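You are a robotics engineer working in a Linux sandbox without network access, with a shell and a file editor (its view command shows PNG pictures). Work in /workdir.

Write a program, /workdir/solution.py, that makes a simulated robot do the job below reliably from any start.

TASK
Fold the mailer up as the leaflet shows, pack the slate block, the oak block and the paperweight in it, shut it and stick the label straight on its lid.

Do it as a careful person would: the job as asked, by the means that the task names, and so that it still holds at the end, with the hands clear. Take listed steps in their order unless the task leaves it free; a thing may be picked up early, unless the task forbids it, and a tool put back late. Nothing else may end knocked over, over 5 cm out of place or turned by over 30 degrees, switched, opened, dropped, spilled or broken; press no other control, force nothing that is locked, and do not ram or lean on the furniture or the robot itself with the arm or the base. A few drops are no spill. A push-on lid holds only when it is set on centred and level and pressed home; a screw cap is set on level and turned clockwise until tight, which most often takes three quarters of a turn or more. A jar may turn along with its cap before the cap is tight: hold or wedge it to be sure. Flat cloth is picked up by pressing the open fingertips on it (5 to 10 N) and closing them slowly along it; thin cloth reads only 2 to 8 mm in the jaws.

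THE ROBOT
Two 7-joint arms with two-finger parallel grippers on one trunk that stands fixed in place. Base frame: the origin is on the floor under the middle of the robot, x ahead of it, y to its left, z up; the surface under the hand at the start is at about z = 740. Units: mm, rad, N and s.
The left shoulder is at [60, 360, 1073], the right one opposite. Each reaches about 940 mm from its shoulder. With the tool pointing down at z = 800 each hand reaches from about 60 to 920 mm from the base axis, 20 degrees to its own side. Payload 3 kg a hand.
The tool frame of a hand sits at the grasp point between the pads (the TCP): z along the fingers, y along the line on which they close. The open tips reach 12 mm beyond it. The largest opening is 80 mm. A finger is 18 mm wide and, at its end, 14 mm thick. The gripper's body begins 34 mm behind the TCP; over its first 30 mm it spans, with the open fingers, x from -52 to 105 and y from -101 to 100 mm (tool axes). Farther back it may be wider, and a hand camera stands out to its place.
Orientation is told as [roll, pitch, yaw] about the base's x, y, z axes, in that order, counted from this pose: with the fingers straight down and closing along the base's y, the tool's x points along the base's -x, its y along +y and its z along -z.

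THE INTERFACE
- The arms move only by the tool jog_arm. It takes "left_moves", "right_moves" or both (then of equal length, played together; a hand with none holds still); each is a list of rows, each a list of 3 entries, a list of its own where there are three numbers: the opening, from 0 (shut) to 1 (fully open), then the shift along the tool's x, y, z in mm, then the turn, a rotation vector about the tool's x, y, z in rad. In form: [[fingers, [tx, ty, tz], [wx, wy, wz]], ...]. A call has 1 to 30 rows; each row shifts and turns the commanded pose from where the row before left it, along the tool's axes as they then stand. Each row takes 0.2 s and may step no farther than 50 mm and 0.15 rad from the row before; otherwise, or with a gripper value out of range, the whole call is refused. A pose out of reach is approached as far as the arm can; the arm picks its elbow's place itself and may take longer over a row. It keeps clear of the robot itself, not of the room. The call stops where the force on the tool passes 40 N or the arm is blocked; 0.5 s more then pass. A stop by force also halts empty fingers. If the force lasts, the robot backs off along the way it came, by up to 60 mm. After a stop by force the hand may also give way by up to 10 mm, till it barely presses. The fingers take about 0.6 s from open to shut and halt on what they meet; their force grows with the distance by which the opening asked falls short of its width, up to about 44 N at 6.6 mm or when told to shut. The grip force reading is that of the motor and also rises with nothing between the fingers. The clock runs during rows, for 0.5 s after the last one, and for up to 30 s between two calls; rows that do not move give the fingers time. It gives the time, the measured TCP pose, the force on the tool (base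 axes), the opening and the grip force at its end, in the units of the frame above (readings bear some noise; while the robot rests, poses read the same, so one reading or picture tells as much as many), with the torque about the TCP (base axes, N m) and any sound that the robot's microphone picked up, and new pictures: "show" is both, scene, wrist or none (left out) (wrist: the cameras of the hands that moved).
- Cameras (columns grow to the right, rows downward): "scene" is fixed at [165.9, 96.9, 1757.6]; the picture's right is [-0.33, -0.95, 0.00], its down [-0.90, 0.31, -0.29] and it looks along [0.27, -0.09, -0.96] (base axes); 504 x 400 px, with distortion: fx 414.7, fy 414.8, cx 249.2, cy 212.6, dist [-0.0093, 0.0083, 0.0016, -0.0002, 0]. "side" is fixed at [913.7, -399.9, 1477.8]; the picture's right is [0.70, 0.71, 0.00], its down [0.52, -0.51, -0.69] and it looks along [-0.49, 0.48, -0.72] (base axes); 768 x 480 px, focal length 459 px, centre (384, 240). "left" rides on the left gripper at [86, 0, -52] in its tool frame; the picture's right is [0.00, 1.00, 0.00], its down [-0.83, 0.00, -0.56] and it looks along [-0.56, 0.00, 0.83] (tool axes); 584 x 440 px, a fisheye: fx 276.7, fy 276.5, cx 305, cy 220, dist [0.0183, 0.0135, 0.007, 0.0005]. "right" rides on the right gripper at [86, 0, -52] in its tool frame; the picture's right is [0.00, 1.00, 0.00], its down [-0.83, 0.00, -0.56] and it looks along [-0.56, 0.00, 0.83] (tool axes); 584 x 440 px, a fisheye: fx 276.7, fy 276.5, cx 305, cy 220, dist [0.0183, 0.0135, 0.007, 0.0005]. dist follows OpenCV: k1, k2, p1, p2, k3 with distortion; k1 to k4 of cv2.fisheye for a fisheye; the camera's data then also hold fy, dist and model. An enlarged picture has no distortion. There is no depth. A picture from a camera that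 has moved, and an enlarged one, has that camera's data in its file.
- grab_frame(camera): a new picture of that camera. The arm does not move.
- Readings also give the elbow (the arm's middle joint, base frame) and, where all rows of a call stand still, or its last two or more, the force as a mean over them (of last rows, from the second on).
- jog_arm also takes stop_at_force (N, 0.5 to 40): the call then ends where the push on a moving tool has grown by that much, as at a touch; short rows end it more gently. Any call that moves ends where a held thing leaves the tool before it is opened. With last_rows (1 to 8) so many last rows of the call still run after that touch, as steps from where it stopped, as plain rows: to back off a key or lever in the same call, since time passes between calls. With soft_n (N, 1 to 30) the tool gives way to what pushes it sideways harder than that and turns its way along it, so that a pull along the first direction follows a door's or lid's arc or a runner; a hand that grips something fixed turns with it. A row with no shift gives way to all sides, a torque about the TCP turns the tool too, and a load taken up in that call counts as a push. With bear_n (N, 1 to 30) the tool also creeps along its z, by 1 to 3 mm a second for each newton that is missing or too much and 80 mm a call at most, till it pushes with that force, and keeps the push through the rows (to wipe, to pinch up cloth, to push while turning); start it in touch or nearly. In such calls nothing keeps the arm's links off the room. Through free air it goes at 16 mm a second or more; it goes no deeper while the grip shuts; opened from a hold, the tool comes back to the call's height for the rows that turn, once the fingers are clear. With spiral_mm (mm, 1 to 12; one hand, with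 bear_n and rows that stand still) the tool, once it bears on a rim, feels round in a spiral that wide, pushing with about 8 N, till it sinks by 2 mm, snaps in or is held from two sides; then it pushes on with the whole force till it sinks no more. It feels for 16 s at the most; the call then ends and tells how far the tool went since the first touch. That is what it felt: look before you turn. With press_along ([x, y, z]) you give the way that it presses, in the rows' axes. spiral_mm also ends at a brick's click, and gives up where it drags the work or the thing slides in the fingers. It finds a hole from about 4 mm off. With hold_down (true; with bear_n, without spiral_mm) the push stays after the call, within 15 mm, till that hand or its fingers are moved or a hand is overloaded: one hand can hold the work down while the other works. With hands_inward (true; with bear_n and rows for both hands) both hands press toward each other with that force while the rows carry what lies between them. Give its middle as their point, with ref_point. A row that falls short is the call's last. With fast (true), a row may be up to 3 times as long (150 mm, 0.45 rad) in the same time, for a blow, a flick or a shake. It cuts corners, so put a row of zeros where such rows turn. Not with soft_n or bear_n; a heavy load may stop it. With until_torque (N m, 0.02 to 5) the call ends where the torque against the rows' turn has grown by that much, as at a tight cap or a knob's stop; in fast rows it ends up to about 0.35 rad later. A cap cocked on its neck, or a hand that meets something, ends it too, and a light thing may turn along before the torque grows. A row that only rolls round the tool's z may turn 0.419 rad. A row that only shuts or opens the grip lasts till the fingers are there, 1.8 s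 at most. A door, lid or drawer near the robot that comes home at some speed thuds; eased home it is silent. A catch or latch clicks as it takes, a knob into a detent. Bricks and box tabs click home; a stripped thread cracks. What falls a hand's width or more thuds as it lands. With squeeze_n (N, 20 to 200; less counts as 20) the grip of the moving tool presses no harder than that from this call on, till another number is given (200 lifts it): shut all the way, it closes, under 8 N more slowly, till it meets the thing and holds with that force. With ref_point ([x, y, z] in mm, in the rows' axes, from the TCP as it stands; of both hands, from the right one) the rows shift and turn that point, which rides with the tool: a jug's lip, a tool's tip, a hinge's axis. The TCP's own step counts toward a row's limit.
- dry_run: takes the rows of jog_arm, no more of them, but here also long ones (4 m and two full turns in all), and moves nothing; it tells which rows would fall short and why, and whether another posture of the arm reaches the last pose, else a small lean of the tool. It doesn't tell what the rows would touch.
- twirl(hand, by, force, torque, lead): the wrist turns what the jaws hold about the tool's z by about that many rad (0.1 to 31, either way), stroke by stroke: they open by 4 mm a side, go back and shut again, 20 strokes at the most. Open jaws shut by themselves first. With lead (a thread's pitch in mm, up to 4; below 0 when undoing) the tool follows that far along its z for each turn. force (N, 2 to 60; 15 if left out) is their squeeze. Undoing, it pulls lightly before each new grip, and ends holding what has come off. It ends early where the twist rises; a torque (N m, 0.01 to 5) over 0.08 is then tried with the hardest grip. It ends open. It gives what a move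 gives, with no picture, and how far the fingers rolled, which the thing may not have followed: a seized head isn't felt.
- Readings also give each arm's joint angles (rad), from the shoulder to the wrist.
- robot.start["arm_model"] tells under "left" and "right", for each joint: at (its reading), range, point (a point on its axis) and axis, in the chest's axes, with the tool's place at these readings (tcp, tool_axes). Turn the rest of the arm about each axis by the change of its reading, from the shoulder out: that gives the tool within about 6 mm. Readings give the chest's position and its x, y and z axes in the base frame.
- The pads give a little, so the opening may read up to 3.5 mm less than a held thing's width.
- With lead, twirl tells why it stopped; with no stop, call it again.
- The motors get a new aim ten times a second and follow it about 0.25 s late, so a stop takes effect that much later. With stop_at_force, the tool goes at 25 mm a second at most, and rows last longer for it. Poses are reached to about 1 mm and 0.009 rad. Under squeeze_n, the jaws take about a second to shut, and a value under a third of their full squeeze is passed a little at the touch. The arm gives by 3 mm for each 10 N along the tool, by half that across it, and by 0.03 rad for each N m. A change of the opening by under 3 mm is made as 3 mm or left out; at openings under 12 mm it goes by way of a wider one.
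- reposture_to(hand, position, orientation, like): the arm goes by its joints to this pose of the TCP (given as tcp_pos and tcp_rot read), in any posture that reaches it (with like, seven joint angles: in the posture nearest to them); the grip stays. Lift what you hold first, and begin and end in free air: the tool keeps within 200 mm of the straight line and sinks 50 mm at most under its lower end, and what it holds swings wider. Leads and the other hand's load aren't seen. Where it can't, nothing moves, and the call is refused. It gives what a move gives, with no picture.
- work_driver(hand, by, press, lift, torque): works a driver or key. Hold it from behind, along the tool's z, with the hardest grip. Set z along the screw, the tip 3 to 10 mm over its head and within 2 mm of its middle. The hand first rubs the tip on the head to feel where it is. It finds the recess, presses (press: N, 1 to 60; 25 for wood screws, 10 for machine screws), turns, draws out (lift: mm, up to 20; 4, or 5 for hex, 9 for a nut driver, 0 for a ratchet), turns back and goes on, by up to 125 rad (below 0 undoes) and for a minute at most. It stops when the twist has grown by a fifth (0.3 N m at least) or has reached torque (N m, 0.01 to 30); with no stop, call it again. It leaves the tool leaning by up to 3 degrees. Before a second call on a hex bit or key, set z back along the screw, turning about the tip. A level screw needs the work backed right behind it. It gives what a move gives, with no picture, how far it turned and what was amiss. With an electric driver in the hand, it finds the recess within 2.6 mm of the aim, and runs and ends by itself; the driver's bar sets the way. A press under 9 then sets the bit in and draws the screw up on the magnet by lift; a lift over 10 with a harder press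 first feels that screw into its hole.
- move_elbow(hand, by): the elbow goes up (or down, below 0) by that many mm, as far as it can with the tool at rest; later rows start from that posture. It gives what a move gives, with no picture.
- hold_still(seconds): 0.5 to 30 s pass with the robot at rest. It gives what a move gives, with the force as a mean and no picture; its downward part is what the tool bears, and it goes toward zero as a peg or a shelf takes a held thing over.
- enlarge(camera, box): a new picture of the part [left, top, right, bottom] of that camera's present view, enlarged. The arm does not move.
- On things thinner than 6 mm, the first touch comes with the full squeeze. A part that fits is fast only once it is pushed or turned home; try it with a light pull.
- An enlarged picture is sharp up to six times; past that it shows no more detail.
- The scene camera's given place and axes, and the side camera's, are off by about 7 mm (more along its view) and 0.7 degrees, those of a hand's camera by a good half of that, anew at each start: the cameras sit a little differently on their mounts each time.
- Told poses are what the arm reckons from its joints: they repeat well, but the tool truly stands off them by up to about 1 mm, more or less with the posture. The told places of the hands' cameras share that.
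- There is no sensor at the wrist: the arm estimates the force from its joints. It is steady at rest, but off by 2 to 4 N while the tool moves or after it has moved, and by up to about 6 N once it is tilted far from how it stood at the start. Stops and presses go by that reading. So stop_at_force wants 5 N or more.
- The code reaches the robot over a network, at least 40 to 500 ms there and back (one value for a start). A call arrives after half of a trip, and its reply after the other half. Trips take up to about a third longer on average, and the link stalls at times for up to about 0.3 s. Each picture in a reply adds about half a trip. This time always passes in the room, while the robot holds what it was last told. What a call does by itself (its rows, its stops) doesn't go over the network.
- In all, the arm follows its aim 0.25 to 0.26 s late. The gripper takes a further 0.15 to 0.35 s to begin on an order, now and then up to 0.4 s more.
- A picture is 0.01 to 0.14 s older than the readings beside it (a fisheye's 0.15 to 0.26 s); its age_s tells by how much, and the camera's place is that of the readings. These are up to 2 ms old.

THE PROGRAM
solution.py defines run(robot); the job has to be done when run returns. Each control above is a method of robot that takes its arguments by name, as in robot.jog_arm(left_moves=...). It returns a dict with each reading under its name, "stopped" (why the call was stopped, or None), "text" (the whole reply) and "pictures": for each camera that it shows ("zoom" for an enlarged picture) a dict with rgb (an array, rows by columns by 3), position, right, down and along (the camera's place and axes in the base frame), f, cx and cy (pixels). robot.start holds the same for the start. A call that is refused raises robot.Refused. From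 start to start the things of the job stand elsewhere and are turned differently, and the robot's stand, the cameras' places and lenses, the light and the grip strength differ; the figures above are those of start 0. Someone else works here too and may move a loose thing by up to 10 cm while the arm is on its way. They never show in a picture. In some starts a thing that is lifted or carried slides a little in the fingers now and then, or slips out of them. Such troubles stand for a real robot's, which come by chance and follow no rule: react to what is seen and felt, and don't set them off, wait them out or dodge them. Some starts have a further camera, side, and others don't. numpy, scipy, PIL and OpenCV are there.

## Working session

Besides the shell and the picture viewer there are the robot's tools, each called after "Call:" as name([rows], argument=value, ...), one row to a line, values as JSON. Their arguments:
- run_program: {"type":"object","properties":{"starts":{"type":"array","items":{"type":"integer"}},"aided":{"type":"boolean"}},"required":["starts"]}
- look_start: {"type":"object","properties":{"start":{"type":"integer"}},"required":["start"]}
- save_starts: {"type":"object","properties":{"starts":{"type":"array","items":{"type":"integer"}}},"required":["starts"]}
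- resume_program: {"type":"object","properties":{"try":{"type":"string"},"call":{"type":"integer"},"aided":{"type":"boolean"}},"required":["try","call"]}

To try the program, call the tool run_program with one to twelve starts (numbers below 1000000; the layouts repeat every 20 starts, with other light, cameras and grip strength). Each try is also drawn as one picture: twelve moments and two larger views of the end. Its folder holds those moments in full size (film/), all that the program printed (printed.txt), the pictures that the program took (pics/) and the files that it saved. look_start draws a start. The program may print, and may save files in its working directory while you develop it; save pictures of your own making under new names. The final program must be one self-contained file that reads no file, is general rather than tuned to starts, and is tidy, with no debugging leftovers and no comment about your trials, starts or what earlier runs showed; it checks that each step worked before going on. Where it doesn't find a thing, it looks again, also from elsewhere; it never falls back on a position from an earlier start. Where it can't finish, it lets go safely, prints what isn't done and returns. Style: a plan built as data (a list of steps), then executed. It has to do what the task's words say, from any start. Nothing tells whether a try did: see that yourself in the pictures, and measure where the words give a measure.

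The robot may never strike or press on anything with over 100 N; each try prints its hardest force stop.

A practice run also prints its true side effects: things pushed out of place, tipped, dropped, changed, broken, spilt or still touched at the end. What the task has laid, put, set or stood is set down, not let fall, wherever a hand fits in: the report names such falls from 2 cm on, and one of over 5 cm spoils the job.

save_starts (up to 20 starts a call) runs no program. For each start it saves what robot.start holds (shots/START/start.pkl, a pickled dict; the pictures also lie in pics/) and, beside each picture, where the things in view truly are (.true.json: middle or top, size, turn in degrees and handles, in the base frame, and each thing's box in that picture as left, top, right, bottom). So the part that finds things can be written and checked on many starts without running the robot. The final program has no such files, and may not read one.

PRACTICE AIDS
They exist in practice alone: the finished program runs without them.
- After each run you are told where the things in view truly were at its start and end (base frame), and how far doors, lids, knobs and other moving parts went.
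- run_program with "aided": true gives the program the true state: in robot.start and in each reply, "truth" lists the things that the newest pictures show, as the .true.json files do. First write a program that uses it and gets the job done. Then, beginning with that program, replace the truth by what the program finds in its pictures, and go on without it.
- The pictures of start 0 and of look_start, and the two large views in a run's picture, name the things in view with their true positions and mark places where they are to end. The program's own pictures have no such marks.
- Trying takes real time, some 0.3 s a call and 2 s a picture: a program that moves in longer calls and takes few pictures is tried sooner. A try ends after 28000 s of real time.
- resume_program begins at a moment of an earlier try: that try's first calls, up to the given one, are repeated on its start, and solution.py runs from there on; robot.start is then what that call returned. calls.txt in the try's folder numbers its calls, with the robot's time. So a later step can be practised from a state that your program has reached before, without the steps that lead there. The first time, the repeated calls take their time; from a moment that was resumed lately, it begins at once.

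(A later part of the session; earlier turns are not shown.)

View /workdir/tmp/a.png

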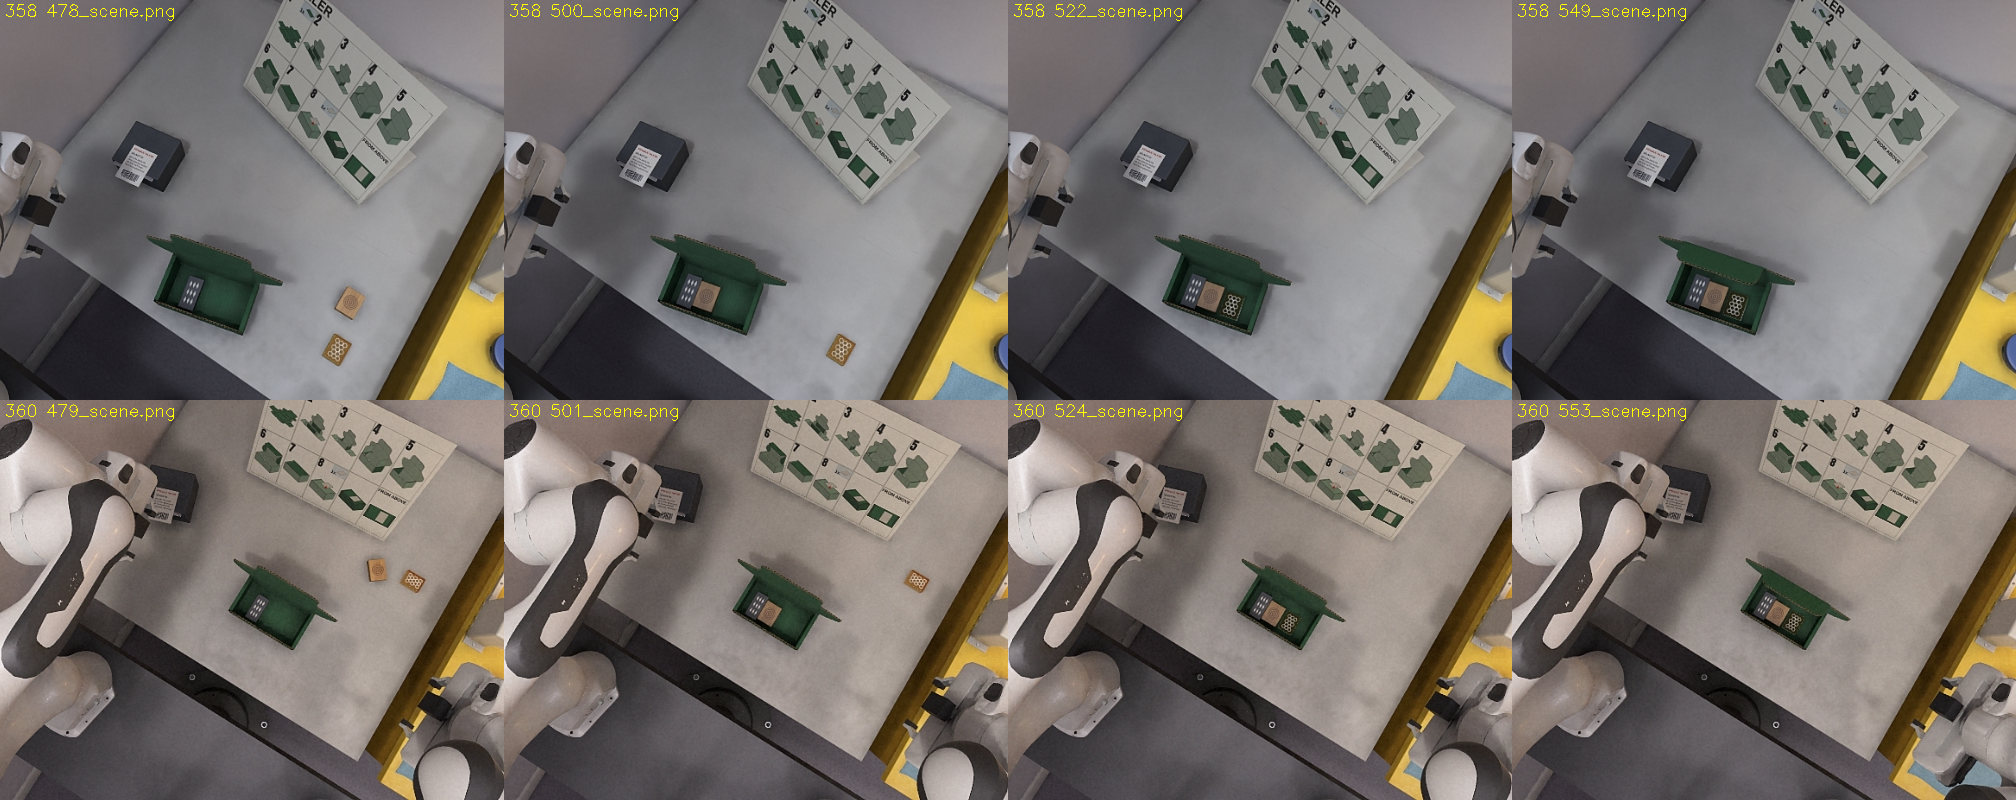

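View /workdir/tmp/b.png

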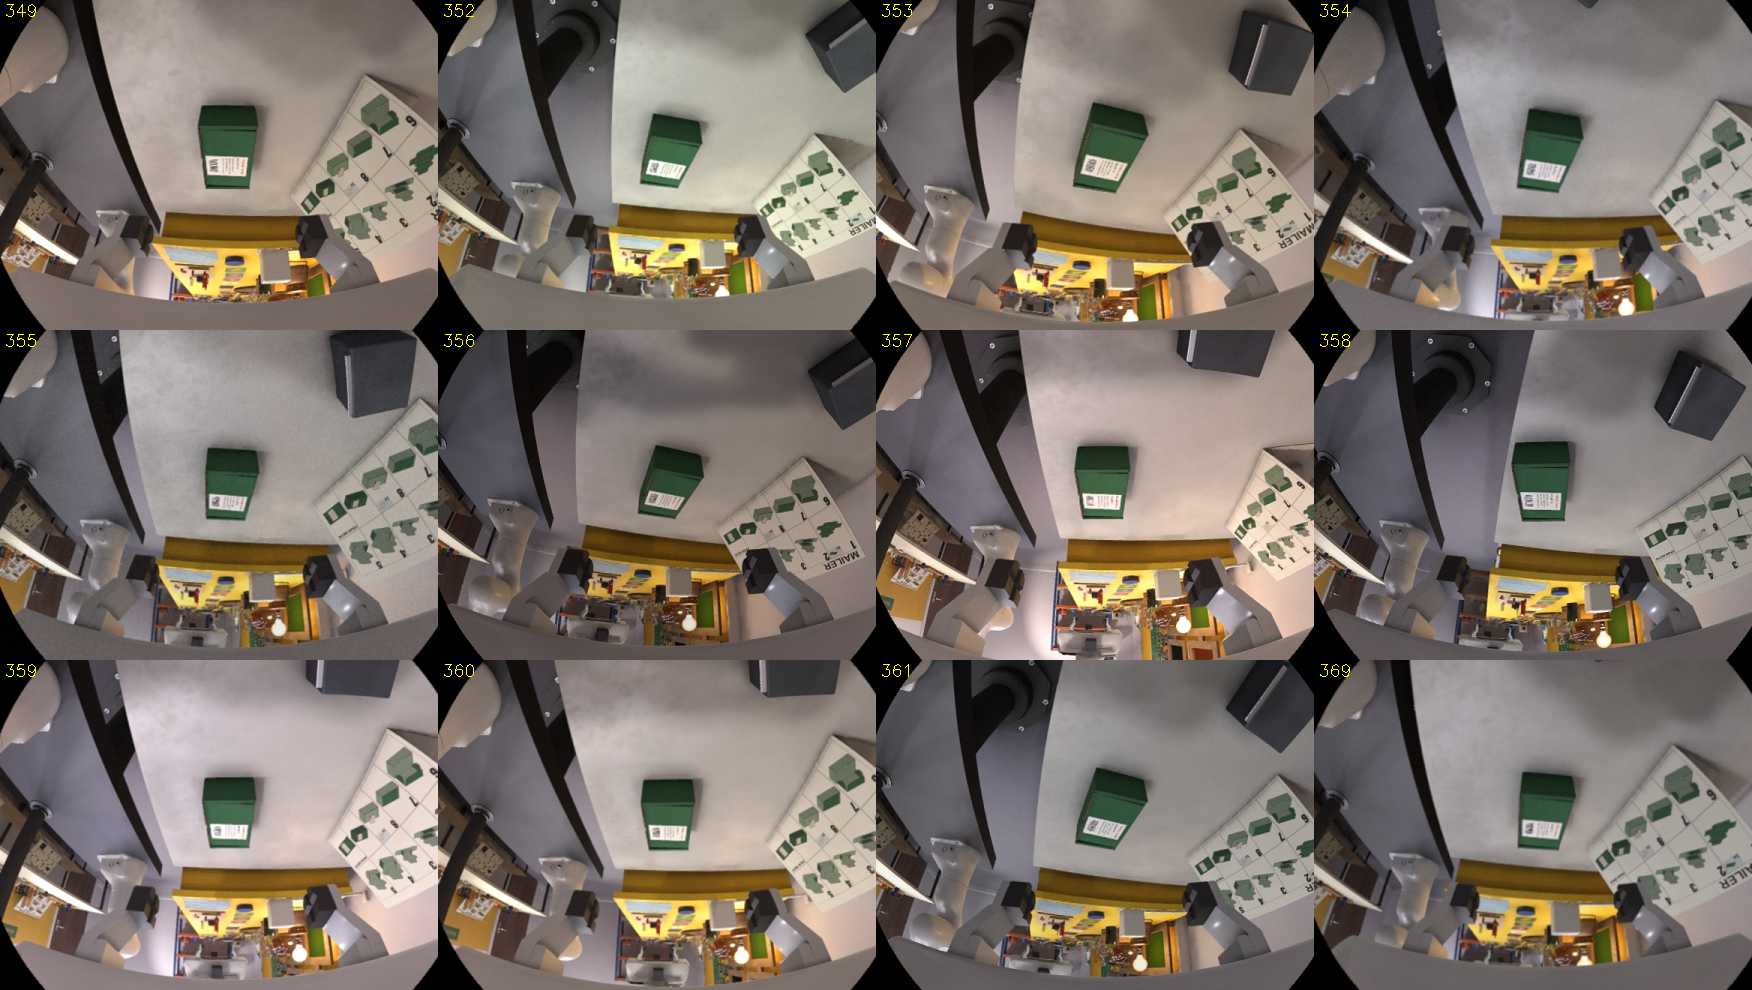

